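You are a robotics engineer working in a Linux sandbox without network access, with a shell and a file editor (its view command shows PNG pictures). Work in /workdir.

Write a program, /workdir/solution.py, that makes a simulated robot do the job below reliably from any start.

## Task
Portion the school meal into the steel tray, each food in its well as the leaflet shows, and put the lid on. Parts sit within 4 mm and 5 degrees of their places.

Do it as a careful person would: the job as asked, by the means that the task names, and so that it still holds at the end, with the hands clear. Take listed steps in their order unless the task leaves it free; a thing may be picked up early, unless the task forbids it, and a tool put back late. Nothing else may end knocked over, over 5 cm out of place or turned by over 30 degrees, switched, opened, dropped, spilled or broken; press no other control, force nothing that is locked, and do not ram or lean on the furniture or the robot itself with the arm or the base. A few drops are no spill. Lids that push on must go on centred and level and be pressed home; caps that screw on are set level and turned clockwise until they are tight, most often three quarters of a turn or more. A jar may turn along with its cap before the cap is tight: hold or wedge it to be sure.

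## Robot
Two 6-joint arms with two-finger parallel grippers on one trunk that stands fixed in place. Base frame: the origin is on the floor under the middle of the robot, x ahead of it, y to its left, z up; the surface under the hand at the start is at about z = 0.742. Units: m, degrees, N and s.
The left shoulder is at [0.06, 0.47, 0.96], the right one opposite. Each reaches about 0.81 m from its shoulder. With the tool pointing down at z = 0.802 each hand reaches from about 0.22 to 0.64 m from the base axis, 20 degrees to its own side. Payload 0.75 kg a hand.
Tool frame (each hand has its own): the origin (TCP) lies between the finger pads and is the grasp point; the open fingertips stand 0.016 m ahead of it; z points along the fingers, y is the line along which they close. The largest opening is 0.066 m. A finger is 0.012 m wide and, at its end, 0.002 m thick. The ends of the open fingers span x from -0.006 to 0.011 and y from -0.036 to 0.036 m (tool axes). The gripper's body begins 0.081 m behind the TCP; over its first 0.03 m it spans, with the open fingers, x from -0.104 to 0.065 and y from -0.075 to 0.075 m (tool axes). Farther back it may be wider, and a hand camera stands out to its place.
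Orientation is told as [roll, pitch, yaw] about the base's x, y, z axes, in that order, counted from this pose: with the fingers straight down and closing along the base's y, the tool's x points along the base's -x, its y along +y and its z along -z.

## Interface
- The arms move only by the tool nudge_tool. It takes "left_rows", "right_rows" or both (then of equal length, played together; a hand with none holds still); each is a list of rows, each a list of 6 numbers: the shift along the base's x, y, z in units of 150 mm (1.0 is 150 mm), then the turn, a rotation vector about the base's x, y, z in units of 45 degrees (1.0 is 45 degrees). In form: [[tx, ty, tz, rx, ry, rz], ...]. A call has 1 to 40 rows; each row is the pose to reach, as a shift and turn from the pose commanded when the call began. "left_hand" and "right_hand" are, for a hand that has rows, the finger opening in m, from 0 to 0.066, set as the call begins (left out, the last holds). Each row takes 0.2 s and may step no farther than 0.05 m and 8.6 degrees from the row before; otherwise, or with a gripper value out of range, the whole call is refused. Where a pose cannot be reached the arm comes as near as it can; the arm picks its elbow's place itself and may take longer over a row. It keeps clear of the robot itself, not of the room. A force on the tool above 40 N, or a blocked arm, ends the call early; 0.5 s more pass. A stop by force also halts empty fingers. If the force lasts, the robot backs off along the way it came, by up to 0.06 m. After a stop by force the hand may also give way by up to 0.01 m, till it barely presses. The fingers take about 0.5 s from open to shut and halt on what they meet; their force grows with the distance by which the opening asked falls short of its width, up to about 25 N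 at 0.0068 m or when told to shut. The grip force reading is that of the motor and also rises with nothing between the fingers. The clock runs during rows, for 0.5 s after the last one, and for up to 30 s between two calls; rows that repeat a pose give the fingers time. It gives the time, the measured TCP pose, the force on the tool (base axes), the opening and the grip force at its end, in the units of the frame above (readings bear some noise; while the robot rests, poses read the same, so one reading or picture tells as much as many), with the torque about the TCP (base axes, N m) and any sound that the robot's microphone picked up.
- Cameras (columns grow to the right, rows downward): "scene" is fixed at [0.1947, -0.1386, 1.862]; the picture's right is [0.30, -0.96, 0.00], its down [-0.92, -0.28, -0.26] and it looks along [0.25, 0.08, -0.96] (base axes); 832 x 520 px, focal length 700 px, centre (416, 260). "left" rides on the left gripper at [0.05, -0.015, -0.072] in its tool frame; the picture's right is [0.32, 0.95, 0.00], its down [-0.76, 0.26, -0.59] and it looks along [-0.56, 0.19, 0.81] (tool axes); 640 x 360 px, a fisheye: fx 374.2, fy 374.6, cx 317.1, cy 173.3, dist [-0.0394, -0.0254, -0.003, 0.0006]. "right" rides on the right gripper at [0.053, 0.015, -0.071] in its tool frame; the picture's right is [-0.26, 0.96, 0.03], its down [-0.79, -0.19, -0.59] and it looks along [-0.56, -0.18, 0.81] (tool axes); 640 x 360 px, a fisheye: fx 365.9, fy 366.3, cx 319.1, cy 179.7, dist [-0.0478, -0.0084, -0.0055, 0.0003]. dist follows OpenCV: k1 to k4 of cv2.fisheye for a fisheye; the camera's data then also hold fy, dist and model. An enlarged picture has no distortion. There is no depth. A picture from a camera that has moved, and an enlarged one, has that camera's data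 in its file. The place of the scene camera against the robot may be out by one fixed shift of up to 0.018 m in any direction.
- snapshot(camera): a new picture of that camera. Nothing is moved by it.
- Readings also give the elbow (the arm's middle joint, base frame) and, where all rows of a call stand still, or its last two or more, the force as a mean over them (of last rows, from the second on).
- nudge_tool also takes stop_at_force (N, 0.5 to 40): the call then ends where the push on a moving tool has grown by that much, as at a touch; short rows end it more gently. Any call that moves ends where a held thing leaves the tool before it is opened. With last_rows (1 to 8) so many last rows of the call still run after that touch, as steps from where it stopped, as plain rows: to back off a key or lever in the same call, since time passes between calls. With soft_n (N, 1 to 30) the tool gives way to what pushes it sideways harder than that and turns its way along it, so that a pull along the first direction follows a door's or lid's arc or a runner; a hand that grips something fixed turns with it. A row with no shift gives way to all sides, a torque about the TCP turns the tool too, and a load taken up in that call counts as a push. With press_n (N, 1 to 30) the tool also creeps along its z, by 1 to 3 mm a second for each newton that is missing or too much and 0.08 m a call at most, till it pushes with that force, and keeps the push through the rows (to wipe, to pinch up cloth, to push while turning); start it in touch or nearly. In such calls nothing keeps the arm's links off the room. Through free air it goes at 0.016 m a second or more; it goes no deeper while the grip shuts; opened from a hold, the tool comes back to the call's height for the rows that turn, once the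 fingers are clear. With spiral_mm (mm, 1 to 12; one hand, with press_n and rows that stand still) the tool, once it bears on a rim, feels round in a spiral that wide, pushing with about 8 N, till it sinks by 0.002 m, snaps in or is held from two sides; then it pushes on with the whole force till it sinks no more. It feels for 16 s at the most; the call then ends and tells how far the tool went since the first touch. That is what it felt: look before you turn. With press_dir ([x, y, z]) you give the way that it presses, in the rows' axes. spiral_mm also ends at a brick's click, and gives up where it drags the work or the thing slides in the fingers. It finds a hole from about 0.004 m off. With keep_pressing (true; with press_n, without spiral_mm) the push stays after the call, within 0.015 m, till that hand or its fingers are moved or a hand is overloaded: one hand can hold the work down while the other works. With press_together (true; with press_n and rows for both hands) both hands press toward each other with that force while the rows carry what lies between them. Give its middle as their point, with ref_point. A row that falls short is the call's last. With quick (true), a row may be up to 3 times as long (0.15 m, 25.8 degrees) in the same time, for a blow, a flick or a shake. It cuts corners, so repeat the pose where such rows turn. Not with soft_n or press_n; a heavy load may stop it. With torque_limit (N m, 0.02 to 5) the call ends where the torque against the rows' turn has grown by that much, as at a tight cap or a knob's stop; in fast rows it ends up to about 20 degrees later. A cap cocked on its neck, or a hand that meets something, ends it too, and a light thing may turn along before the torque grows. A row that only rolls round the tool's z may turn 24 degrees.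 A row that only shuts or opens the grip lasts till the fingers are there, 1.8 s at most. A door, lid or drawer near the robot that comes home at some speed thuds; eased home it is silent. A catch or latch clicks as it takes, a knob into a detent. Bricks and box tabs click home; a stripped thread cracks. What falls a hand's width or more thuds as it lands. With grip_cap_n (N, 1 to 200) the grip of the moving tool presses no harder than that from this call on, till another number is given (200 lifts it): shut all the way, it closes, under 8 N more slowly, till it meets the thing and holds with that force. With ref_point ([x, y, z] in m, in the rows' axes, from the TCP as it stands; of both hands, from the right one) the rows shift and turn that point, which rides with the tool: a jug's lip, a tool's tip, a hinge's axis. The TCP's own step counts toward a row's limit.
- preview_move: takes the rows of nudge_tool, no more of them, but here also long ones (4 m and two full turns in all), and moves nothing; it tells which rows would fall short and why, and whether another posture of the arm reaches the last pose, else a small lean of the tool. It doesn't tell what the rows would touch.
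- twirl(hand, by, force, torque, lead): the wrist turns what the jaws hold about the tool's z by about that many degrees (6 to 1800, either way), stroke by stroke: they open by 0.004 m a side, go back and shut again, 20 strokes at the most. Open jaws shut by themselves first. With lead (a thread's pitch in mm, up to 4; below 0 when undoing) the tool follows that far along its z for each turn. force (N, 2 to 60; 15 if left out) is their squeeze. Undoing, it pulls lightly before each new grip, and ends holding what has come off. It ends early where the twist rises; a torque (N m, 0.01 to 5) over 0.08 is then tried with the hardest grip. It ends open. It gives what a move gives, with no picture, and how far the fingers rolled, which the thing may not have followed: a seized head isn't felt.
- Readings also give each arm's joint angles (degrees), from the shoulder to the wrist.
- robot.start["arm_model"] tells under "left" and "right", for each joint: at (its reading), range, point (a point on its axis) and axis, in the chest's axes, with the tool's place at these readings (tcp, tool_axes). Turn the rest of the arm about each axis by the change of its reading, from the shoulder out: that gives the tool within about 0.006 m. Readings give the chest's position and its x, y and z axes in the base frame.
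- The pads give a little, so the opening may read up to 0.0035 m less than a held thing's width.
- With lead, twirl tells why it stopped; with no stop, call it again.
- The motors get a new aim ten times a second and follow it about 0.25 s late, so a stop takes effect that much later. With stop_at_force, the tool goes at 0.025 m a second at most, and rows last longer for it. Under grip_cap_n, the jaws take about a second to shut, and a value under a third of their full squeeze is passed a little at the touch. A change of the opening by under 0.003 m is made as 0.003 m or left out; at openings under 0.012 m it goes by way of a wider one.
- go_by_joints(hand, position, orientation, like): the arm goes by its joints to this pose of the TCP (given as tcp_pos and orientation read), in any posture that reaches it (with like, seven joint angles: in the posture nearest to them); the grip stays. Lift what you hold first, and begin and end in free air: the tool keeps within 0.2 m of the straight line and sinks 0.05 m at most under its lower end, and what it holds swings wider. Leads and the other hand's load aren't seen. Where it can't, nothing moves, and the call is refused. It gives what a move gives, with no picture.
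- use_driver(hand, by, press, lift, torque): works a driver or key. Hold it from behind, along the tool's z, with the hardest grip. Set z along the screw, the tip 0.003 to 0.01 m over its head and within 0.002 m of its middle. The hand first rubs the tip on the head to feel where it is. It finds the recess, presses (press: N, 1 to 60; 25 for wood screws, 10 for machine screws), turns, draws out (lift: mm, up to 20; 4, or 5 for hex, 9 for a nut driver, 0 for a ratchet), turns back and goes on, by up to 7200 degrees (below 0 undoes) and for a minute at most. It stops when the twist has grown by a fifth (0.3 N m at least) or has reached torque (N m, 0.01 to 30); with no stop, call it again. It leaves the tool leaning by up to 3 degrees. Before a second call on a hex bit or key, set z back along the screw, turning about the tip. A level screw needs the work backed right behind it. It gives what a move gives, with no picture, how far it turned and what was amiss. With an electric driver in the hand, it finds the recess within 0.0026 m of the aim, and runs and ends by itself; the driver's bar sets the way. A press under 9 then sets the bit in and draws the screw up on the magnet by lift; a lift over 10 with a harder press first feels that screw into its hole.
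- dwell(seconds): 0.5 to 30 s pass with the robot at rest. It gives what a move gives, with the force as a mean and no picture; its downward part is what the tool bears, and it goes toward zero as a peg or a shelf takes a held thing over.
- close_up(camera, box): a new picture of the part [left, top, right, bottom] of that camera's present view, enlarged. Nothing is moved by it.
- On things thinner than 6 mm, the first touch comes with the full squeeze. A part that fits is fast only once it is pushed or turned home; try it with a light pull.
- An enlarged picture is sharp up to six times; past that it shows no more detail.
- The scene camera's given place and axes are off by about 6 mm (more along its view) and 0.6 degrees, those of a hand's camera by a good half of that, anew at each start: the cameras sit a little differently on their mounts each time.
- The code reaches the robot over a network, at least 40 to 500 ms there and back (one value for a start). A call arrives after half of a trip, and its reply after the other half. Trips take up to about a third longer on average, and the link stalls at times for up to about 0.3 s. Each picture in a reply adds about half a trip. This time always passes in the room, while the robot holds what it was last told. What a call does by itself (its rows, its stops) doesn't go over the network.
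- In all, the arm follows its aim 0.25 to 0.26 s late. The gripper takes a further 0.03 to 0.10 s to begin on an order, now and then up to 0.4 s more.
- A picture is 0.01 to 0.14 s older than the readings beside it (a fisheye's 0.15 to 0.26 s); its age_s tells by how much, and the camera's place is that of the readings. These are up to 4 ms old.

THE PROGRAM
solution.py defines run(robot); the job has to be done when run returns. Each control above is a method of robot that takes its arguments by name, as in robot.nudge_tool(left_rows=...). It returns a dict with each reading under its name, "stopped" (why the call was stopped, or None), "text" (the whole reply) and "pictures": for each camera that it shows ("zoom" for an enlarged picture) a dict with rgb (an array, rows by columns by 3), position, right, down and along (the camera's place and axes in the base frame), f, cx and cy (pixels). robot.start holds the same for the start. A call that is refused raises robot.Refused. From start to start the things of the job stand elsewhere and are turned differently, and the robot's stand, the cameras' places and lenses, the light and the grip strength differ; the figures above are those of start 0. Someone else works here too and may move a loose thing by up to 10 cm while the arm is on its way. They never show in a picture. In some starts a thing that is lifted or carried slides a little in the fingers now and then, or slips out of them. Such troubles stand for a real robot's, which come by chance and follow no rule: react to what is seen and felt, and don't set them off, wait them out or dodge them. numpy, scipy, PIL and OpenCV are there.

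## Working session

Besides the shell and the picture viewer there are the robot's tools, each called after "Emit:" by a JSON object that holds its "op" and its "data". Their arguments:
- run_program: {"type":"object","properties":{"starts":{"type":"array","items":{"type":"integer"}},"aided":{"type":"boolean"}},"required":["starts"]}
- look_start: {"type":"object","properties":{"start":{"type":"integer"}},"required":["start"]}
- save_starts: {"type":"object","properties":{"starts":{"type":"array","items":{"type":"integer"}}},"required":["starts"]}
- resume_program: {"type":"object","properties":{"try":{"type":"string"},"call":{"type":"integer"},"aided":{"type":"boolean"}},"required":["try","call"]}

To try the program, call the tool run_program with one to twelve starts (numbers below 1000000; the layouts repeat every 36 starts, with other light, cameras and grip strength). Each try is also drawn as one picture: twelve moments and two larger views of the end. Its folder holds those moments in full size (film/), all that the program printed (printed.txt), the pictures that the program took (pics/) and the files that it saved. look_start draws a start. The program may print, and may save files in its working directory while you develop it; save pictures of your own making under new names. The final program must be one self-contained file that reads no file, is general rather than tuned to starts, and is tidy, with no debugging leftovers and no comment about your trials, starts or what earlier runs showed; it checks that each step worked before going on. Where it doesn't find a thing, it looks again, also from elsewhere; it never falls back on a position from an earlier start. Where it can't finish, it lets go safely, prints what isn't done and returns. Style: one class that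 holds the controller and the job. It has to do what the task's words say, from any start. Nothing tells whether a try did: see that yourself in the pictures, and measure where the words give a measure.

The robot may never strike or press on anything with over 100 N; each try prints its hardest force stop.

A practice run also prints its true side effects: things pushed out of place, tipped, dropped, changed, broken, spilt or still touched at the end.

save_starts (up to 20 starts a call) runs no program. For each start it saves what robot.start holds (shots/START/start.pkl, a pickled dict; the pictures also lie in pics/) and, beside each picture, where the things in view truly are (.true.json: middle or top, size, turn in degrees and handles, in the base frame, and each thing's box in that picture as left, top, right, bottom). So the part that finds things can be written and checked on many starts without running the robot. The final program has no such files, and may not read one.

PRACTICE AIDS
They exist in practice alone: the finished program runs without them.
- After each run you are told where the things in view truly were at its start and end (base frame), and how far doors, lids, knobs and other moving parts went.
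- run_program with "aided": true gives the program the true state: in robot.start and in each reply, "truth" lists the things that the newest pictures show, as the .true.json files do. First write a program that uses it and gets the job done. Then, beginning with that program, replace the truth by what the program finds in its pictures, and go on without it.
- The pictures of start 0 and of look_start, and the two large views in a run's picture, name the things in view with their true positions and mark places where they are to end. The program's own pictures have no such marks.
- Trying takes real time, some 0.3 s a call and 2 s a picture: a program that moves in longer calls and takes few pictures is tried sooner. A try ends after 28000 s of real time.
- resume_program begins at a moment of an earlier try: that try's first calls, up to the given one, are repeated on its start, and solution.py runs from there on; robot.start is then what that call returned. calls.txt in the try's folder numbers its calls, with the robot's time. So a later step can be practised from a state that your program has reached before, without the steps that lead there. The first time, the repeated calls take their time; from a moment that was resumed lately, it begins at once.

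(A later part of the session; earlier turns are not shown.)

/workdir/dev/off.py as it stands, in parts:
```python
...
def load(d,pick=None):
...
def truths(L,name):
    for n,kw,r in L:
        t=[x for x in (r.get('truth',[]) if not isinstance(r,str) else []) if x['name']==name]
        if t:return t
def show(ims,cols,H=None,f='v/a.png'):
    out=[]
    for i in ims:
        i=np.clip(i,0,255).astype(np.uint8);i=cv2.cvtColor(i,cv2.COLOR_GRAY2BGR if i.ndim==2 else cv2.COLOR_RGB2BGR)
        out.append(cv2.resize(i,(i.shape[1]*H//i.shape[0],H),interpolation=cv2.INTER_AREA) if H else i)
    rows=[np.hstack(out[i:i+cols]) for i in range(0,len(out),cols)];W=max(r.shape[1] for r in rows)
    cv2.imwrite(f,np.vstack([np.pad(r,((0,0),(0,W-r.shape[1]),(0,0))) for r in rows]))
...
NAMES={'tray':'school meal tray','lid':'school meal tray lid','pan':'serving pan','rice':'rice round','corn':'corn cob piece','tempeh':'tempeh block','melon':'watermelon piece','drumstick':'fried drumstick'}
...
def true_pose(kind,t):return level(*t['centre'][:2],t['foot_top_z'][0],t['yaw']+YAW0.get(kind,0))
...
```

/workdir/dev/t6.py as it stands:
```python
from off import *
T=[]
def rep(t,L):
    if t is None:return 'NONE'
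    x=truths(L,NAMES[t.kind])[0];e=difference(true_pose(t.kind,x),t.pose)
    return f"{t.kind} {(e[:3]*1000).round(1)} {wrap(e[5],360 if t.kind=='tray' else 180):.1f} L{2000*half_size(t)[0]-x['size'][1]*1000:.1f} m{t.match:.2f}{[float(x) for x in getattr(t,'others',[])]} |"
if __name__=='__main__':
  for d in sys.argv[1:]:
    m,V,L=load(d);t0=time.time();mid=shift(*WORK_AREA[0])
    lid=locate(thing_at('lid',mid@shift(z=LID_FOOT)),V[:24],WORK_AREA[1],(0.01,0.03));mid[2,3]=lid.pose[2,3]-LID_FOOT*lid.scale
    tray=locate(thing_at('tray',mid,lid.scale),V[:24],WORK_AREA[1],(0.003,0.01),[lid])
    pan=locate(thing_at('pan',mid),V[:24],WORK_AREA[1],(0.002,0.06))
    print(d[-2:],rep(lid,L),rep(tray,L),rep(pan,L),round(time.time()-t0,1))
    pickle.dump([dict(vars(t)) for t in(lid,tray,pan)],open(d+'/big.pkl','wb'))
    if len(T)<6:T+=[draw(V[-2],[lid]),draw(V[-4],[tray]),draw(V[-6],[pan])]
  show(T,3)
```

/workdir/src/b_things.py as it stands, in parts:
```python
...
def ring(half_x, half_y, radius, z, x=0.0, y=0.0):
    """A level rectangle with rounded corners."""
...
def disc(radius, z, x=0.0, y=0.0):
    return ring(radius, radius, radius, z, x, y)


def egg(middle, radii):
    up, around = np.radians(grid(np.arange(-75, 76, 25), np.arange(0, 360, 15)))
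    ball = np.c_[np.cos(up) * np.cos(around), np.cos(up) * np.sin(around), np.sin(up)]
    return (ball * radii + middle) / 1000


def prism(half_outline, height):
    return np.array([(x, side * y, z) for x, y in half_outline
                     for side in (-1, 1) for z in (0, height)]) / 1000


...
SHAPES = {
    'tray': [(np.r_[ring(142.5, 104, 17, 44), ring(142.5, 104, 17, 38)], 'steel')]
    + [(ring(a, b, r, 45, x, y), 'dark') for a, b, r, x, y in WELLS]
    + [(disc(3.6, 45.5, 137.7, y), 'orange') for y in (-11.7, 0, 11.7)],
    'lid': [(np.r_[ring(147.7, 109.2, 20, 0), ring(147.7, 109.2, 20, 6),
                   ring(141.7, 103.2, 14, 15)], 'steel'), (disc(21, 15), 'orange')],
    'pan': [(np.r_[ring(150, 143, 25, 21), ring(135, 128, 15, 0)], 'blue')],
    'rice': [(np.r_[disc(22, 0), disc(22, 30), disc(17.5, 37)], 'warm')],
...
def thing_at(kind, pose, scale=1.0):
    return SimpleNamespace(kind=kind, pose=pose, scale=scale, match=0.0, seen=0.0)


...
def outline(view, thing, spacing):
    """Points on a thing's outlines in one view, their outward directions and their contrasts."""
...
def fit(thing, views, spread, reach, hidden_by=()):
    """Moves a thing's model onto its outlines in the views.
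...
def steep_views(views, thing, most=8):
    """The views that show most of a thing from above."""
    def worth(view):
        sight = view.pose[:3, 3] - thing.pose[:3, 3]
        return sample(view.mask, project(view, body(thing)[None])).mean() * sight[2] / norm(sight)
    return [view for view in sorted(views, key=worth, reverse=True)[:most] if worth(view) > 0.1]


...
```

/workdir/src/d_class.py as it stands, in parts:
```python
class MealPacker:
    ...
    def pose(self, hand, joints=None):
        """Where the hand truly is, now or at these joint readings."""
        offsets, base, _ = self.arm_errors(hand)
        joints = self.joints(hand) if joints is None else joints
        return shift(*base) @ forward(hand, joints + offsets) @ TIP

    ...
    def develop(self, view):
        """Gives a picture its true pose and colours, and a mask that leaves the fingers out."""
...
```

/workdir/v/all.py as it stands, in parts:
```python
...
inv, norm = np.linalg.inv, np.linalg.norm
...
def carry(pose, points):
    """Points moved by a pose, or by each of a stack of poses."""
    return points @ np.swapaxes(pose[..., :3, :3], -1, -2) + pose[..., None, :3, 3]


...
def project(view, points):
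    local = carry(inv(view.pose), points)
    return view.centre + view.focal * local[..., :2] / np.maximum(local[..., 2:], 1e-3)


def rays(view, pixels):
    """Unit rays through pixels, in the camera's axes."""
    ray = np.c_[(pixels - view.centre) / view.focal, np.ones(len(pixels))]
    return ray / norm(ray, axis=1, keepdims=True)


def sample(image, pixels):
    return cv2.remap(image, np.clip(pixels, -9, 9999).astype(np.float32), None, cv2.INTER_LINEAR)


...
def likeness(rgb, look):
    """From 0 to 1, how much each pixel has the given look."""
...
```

View /workdir/v/a.png

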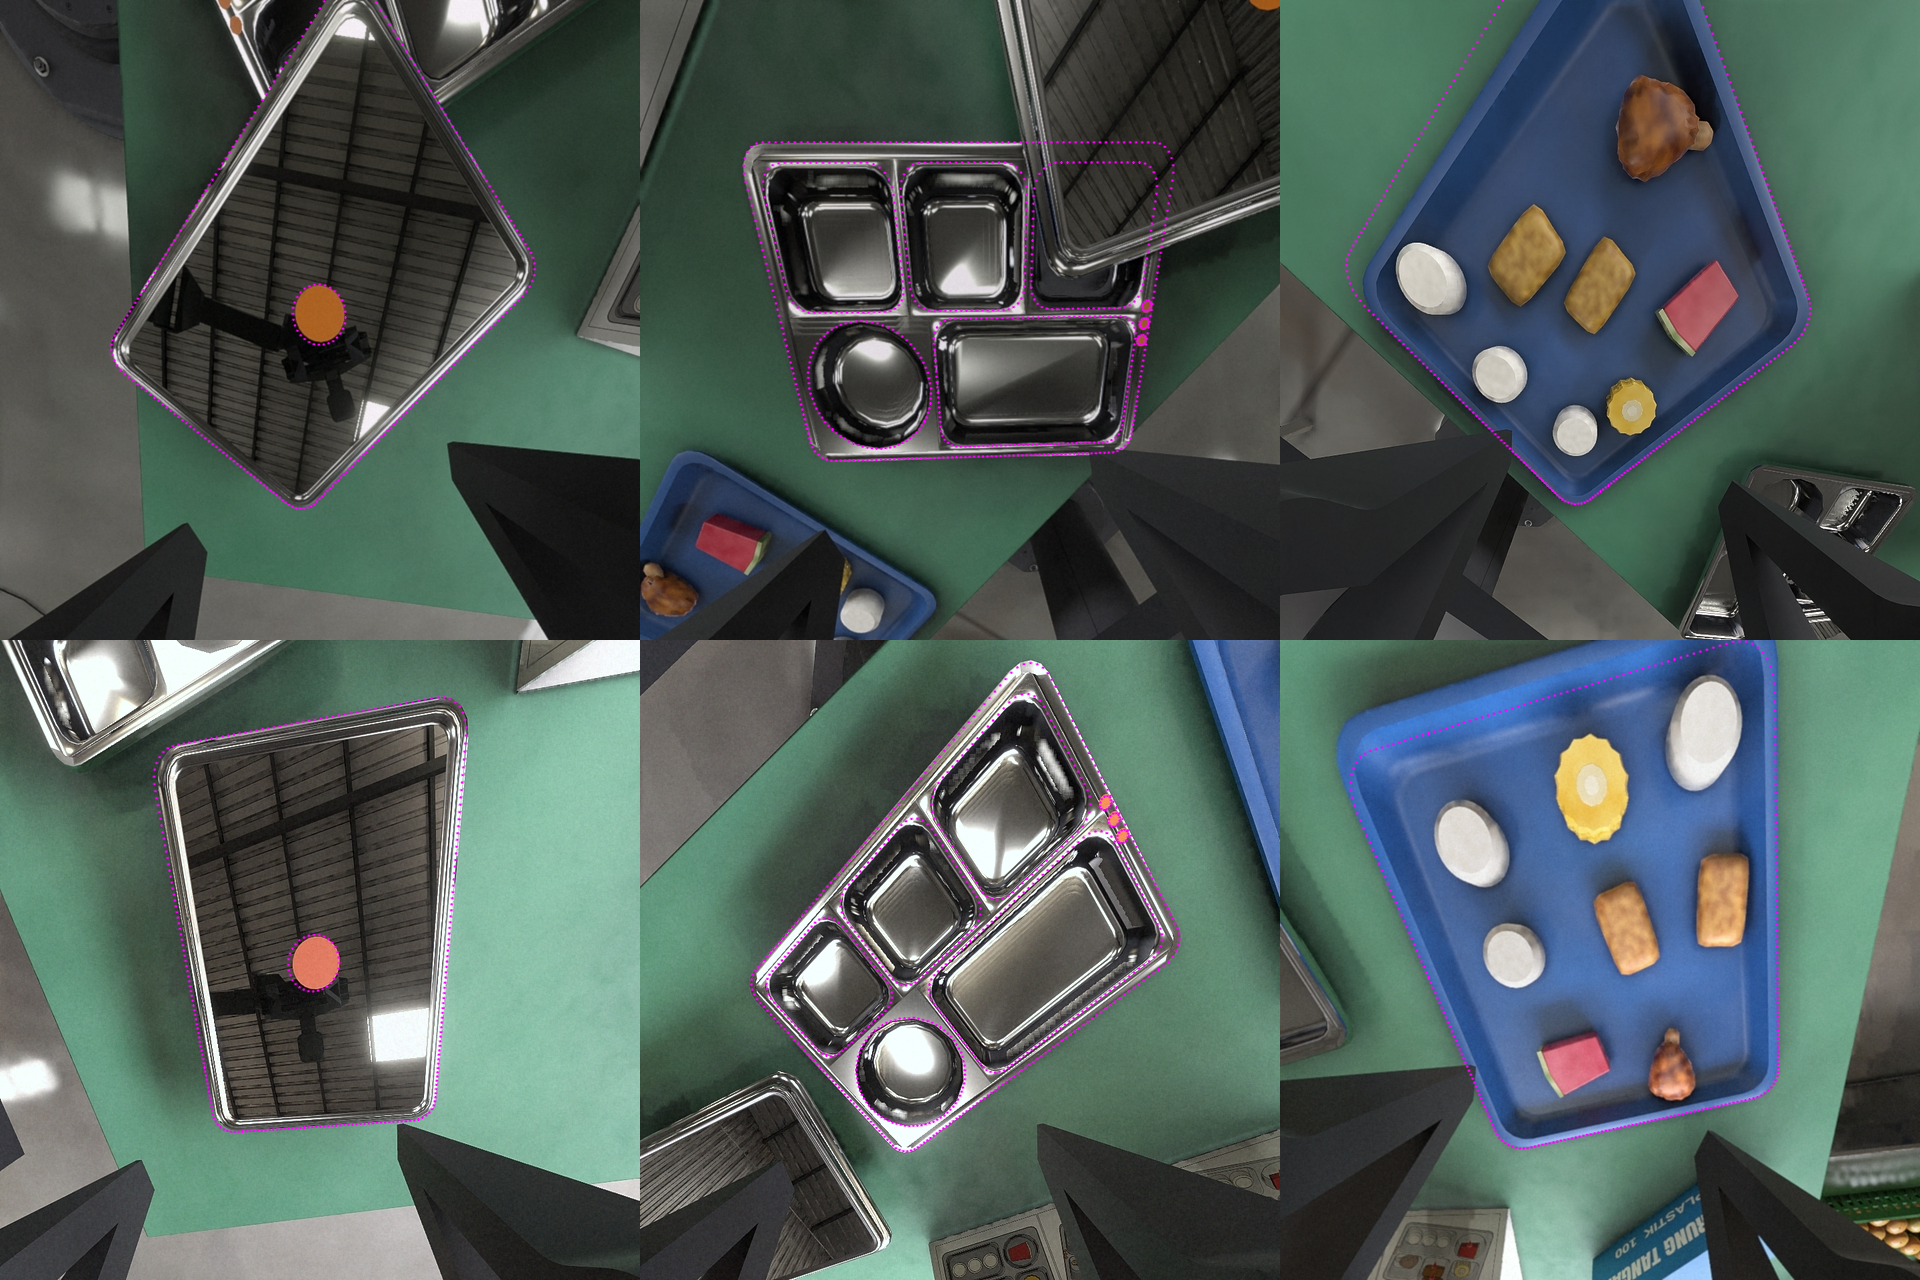

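```bash
cd /workdir && cat > dev/t7.py <<'EOF'
from off import *
T=[]
for d in sys.argv[1:]:
    m,V,L=load(d);t=truths(L,'serving pan')[0];P=true_pose('pan',t)
    a,b=np.meshgrid(*[np.arange(-.18,.18,.001)]*2);pts=carry(P,np.dstack([a,b,a*0+t['size'][2]]))
    im=sample(V[25].rgb,project(V[25],pts));bl=ndimage.binary_fill_holes(likeness(im,'blue')>.5)
    x=np.where(bl[130:230].mean(0)>.5)[0];y=np.where(bl[:,130:230].mean(1)>.5)[0]
    print(d[-2:],t['size'],x[[0,-1]]-180,y[[0,-1]]-180,len(x),len(y),round(len(y)/len(x),3),truths(L,'school meal tray')[0]['size']);T.append(im)
show(T[:3],3)
EOF
python dev/t7.py runs/016*
```

```text
43 [0.275, 0.288, 0.021] [-159  143] [-136  137] 303 274 0.904 [0.211, 0.289, 0.045]
47 [0.287, 0.301, 0.023] [-157  160] [-146  142] 318 289 0.909 [0.207, 0.284, 0.045]
51 [0.27, 0.283, 0.02] [-148  152] [-135  136] 301 272 0.904 [0.216, 0.296, 0.046]
52 [0.306, 0.321, 0.024] [-171  167] [-157  150] 339 308 0.909 [0.205, 0.281, 0.044]
53 [0.293, 0.307, 0.021] [-162  163] [-147  146] 326 294 0.902 [0.21, 0.287, 0.045]
58 [0.27, 0.283, 0.023] [-152  146] [-132  137] 299 270 0.903 [0.21, 0.288, 0.045]
61 [0.299, 0.314, 0.022] [-166  164] [-154  145] 331 300 0.906 [0.205, 0.281, 0.044]
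62 [0.308, 0.322, 0.021] [-171  167] [-156  151] 339 308 0.909 [0.21, 0.288, 0.045]
65 [0.283, 0.297, 0.022] [-161  149] [-137  145] 311 283 0.91 [0.205, 0.281, 0.044]
68 [0.291, 0.305, 0.022] [-160  161] [-145  147] 322 293 0.91 [0.209, 0.286, 0.045]
74 [0.306, 0.321, 0.023] [-166  171] [-153  155] 338 309 0.914 [0.2, 0.274, 0.043]
86 [0.313, 0.328, 0.022] [-174  171] [-156  156] 346 313 0.905 [0.21, 0.288, 0.045]
```

```bash
cd /workdir && sed -i 's/ring(150, 143, 25, 21), ring(135, 128, 15, 0)/ring(160, 145, 25, 21), ring(145, 130, 15, 0)/' src/b_things.py && python dev/t6.py runs/016* | cut -d'|' -f3 | tr '\n' ' ' && cat > dev/shapefit.py <<'EOF'
from off import *
import off
from scipy.optimize import least_squares
MODELS={
'rice':(lambda p:[np.r_[disc(p[0],0),disc(p[1],p[2]),disc(p[3],37)]],[22,22,30,17.5]),
'corn':(lambda p:[np.r_[disc(p[0],0),disc(p[1],35)]],[22.5,22.5]),
'tempeh':(lambda p:[np.r_[ring(p[0]-p[3],p[1]-p[3],p[2]-2,0),ring(p[0],p[1],p[2],p[4]),ring(p[0],p[1],p[2],16-p[4]),ring(p[0]-p[3],p[1]-p[3],p[2]-2,16)]],[31,19.5,7,3,4]),
'melon':(lambda p:[prism([(-p[0],4),(p[1],14),(p[2],p[3]),(p[0],p[4])],p[5])],[29.6,-28.5,-26,24,17.3,23]),
'drumstick':(lambda p:[np.r_[egg((p[1]-p[0],0,15),(p[1],p[2],p[3])),egg((p[4],p[11],p[5]),(9,p[6],p[7]))],egg((p[0]-p[8],p[11],p[9]),(p[8],p[10],p[10]))],[34,24,22,15,15,13,8,8,7,12,5.5,0]),
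'lid':(lambda p:[np.r_[ring(p[0],p[1],p[2],0),ring(p[0],p[1],p[2],6),ring(141.7,103.2,14,15)],disc(p[3],p[4],p[5],p[6])],[147.7,109.2,20,21,15,0,0]),
'pan':(lambda p:[np.r_[ring(160,p[0],p[1],p[2]),ring(160-p[3],p[0]-p[3],15,0)]],[145,25,21,15]),
'tray':(lambda p:[np.r_[ring(p[0],p[1],p[2],p[3]),ring(p[0],p[1],p[2],p[4])]]+[ring(p[5],p[6],p[7],45,k*p[8],p[9]) for k in(-1,0,1)]+[disc(p[10],45,p[11],p[12]),ring(p[13],p[14],p[15],45,p[16],p[17])]+[disc(p[18],p[19],p[20],k*p[21]) for k in(-1,0,1)],
  [142.5,104,17,44,38,42.5,41.7,15,89.9,52.3,49.5,-83,-44.5,80.4,49.6,15,52.2,-44.4,3.6,45.5,137.7,11.7])}
DATA=[]
for d in sorted(glob.glob('runs/016*')):
    m,V,L=load(d);big={t['kind']:SimpleNamespace(**t) for t in pickle.load(open(d+'/big.pkl','rb'))}
    tt=truths(L,NAMES['tray'])[0];G=big['tray'].pose@inv(true_pose('tray',tt));s=tt['size'][1]/.285
    for v in V:del v.rgb
    things=[thing_at(k,G@true_pose(k,t),s) for k in('rice','corn','tempeh','melon','drumstick') for t in truths(L,NAMES[k])[:1]]+[thing_at(k,big[k].pose,s) for k in('tray','lid')]+[big['pan']]
    DATA.append((m,[(t,steep_views(V[25:],t,3)+steep_views(V[4:24],t,6 if t.kind in big else 10)) for t in things]))
for it in range(3):
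    OBS={k:[] for k in MODELS}
    for m,items in DATA:
        for n,(t,vs) in enumerate(items):
            vs=[m.develop(v) for v in vs]
            t=fit(t,vs,(.005,.005,.003,0,0,3,0.01*(t.kind=='pan')),0.004 if it else 0.008);items[n]=(t,vs);rows=[]
            full=SHAPES[t.kind]
            for v in vs:
                pts,out,w=outline(v,t,0.004);P=carry(t.pose,pts*t.scale);px=project(v,P)
                ps=norm(rays(v,px+out)-rays(v,px),axis=1)*norm(P-v.pose[:3,3],axis=1);o=np.linspace(-.004,.004,41)
                taps=px[:,None]+out[:,None]*(o/ps[:,None])[...,None];c=sample(v.rgb,taps);pr=(c*w[:,None]).sum(2)/(c.mean((1,2))[:,None]+25)
                e=-7*ndimage.gaussian_filter1d(pr,2.8,order=1,mode='nearest');k=e.argmax(1);ok=(e.max(1)>.05)&(sample(v.mask,taps).min(1)>0)&(abs(k-20)<15)
                q=taps[np.arange(len(k)),k];E=inv(t.pose)@v.pose
                nn=np.cross(rays(v,q),rays(v,q+out[:,::-1]*[1,-1]));nn*=np.sign((nn*(rays(v,q+out)-rays(v,q))).sum(1))[:,None]/norm(nn,axis=1)[:,None];nn=nn@E[:3,:3].T
                part=np.argmin([abs((nn@p.T).max(1)-(nn*pts).sum(1))+1e-2*np.min(norm(pts[:,None]-p,axis=2),1) for p,_ in full],0)
                rows.append(np.c_[nn,nn@E[:3,3]/t.scale,part,pts,ps][ok])
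            OBS[t.kind].append((np.vstack(rows),t.match))
            for v in vs:del v.rgb
    for k,(f,p0) in MODELS.items():
        def res(p,raw=False):
            S=f(p);out=[]
            for R,_ in OBS[k]:
                r=np.zeros(len(R))
                for i,s in enumerate(S):
                    j=R[:,4]==i;r[j]=((R[j,:3]@s.T).max(1)-R[j,3])*1000
                A=np.c_[R[:,:3],np.cross(R[:,5:8],R[:,:3])[:,2]]
                w=1/np.hypot(1,R[:,8]*1000)
                out.append((r-A@np.linalg.lstsq(A*w[:,None],np.clip(r,-1.5,1.5)*w,rcond=None)[0])*w)
            return np.r_[np.concatenate(out),(p-np.array(p0))*0.7]
        r=least_squares(res,p0,loss='soft_l1',f_scale=.4,diff_step=1e-3,max_nfev=12)
        SHAPES[k]=[(s,l) for s,(_,l) in zip(f(r.x),SHAPES[k])]
        if it==2:print(k,r.x.round(1).tolist(),'med',np.median(abs(r.fun)).round(2),'match',np.round([x for _,x in OBS[k]],2))
EOF
time python dev/shapefit.py
```

```text
 pan [-5.5  2.1 -4.9] 0.3 L16.0 m0.99[0.71]   pan [ 3.2 -0.4 -1.3] 0.6 L17.9 m0.98[0.57]   pan [-16.5  25.5  -2.3] -89.9 L48.3 m0.70[0.63]   pan [-0.9 -3.2  0.2] -0.2 L17.5 m1.00[0.73]   pan [-0.5 -0.8  2. ] -0.1 L16.2 m0.99[0.54]   pan [-2.4  2.5  2.8] 0.7 L15.6 m1.00[0.69]   pan [-0.2 -2.8 -2.9] -0.5 L17.1 m0.99[0.73]   pan [ 0.2 -1.8 -4.7] -0.5 L17.4 m0.99[0.74]   pan [-5.3  5.8 -4.6] 0.4 L17.5 m0.99[0.68]   pan [ 1.8  1.6 -1.3] 0.1 L17.5 m0.99[0.54]   pan [ 2.3  3.8 -1.1] 0.8 L18.2 m0.99[0.73]   pan [-25.7 -16.8  -1. ] 89.5 L-15.1 m0.72[0.7]  rice [21.9, 22.9, 28.6, 17.1] med 0.35 match [0.89 0.77 0.93 0.91 0.83 0.89 0.94 0.91 0.88 0.91 0.96 0.96]
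corn [22.2, 23.7] med 0.29 match [0.99 0.89 0.91 0.99 0.98 0.98 0.96 0.93 0.98 0.98 0.98 0.98]
tempeh [30.6, 19.2, 9.9, 4.3, 5.9] med 0.26 match [1.   0.91 0.99 0.99 0.99 0.98 1.   1.   0.97 0.99 0.99 0.99]
melon [29.1, -27.7, -25.9, 23.4, 16.7, 22.1] med 0.26 match [0.98 0.99 1.   1.   0.98 1.   1.   0.99 0.98 0.99 0.96 0.97]
drumstick [34.4, 21.7, 23.4, 20.7, 16.4, 14.0, 6.1, 10.4, 9.1, 13.9, 6.8, -0.8] med 0.39 match [0.91 0.87 0.9  0.94 0.91 0.89 0.95 0.96 0.92 0.9  0.95 0.9 ]
lid [146.9, 108.5, 21.2, 19.4, 16.2, 0.0, -0.0] med 0.32 match [0.73 0.86 0.52 0.61 0.71 0.67 0.73 0.59 0.66 0.64 0.78 0.78]
pan [145.1, 29.1, 20.1, 14.3] med 0.2 match [1.   0.92 0.71 1.   0.98 1.   1.   1.   1.   1.   1.   0.67]
tray [141.6, 102.9, 15.7, 46.7, 46.0, 42.4, 41.0, 18.8, 89.1, 51.7, 48.6, -82.9, -44.4, 79.2, 49.0, 19.8, 52.0, -43.7, 3.8, 47.3, 137.6, 11.6] med 0.47 match [0.74 0.77 0.66 0.67 0.72 0.66 0.76 0.68 0.75 0.69 0.84 0.66]
real	1m8.470s
user	1m43.125s
sys	0m2.090s
```

```bash
cd /workdir && ls && wc -l src/*.py dev/*.py
```

```text
dev
mosaic.py
pics
runs
shots
solution.py
src
start0
tile.py
v
  164 src/a_head.py
  240 src/b_things.py
  275 src/d_class.py
   39 dev/base.py
   75 dev/cal1.py
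   19 dev/cal2.py
   19 dev/cam.py
   17 dev/e1.py
   13 dev/e2.py
   22 dev/e3.py
   28 dev/e4.py
   21 dev/e5.py
   35 dev/e6.py
   25 dev/e7.py
   39 dev/e8.py
   41 dev/e9.py
   30 dev/fit1.py
   37 dev/kin.py
    9 dev/lag.py
   14 dev/lag2.py
   95 dev/lib.py
   30 dev/meas.py
   13 dev/o1.py
   42 dev/off.py
   24 dev/rec.py
   52 dev/shapefit.py
    6 dev/t1.py
   11 dev/t2.py
   10 dev/t3.py
   13 dev/t4.py
   13 dev/t5.py
   16 dev/t6.py
    9 dev/t7.py
   17 dev/top.py
   10 dev/x1.py
 1523 total
```

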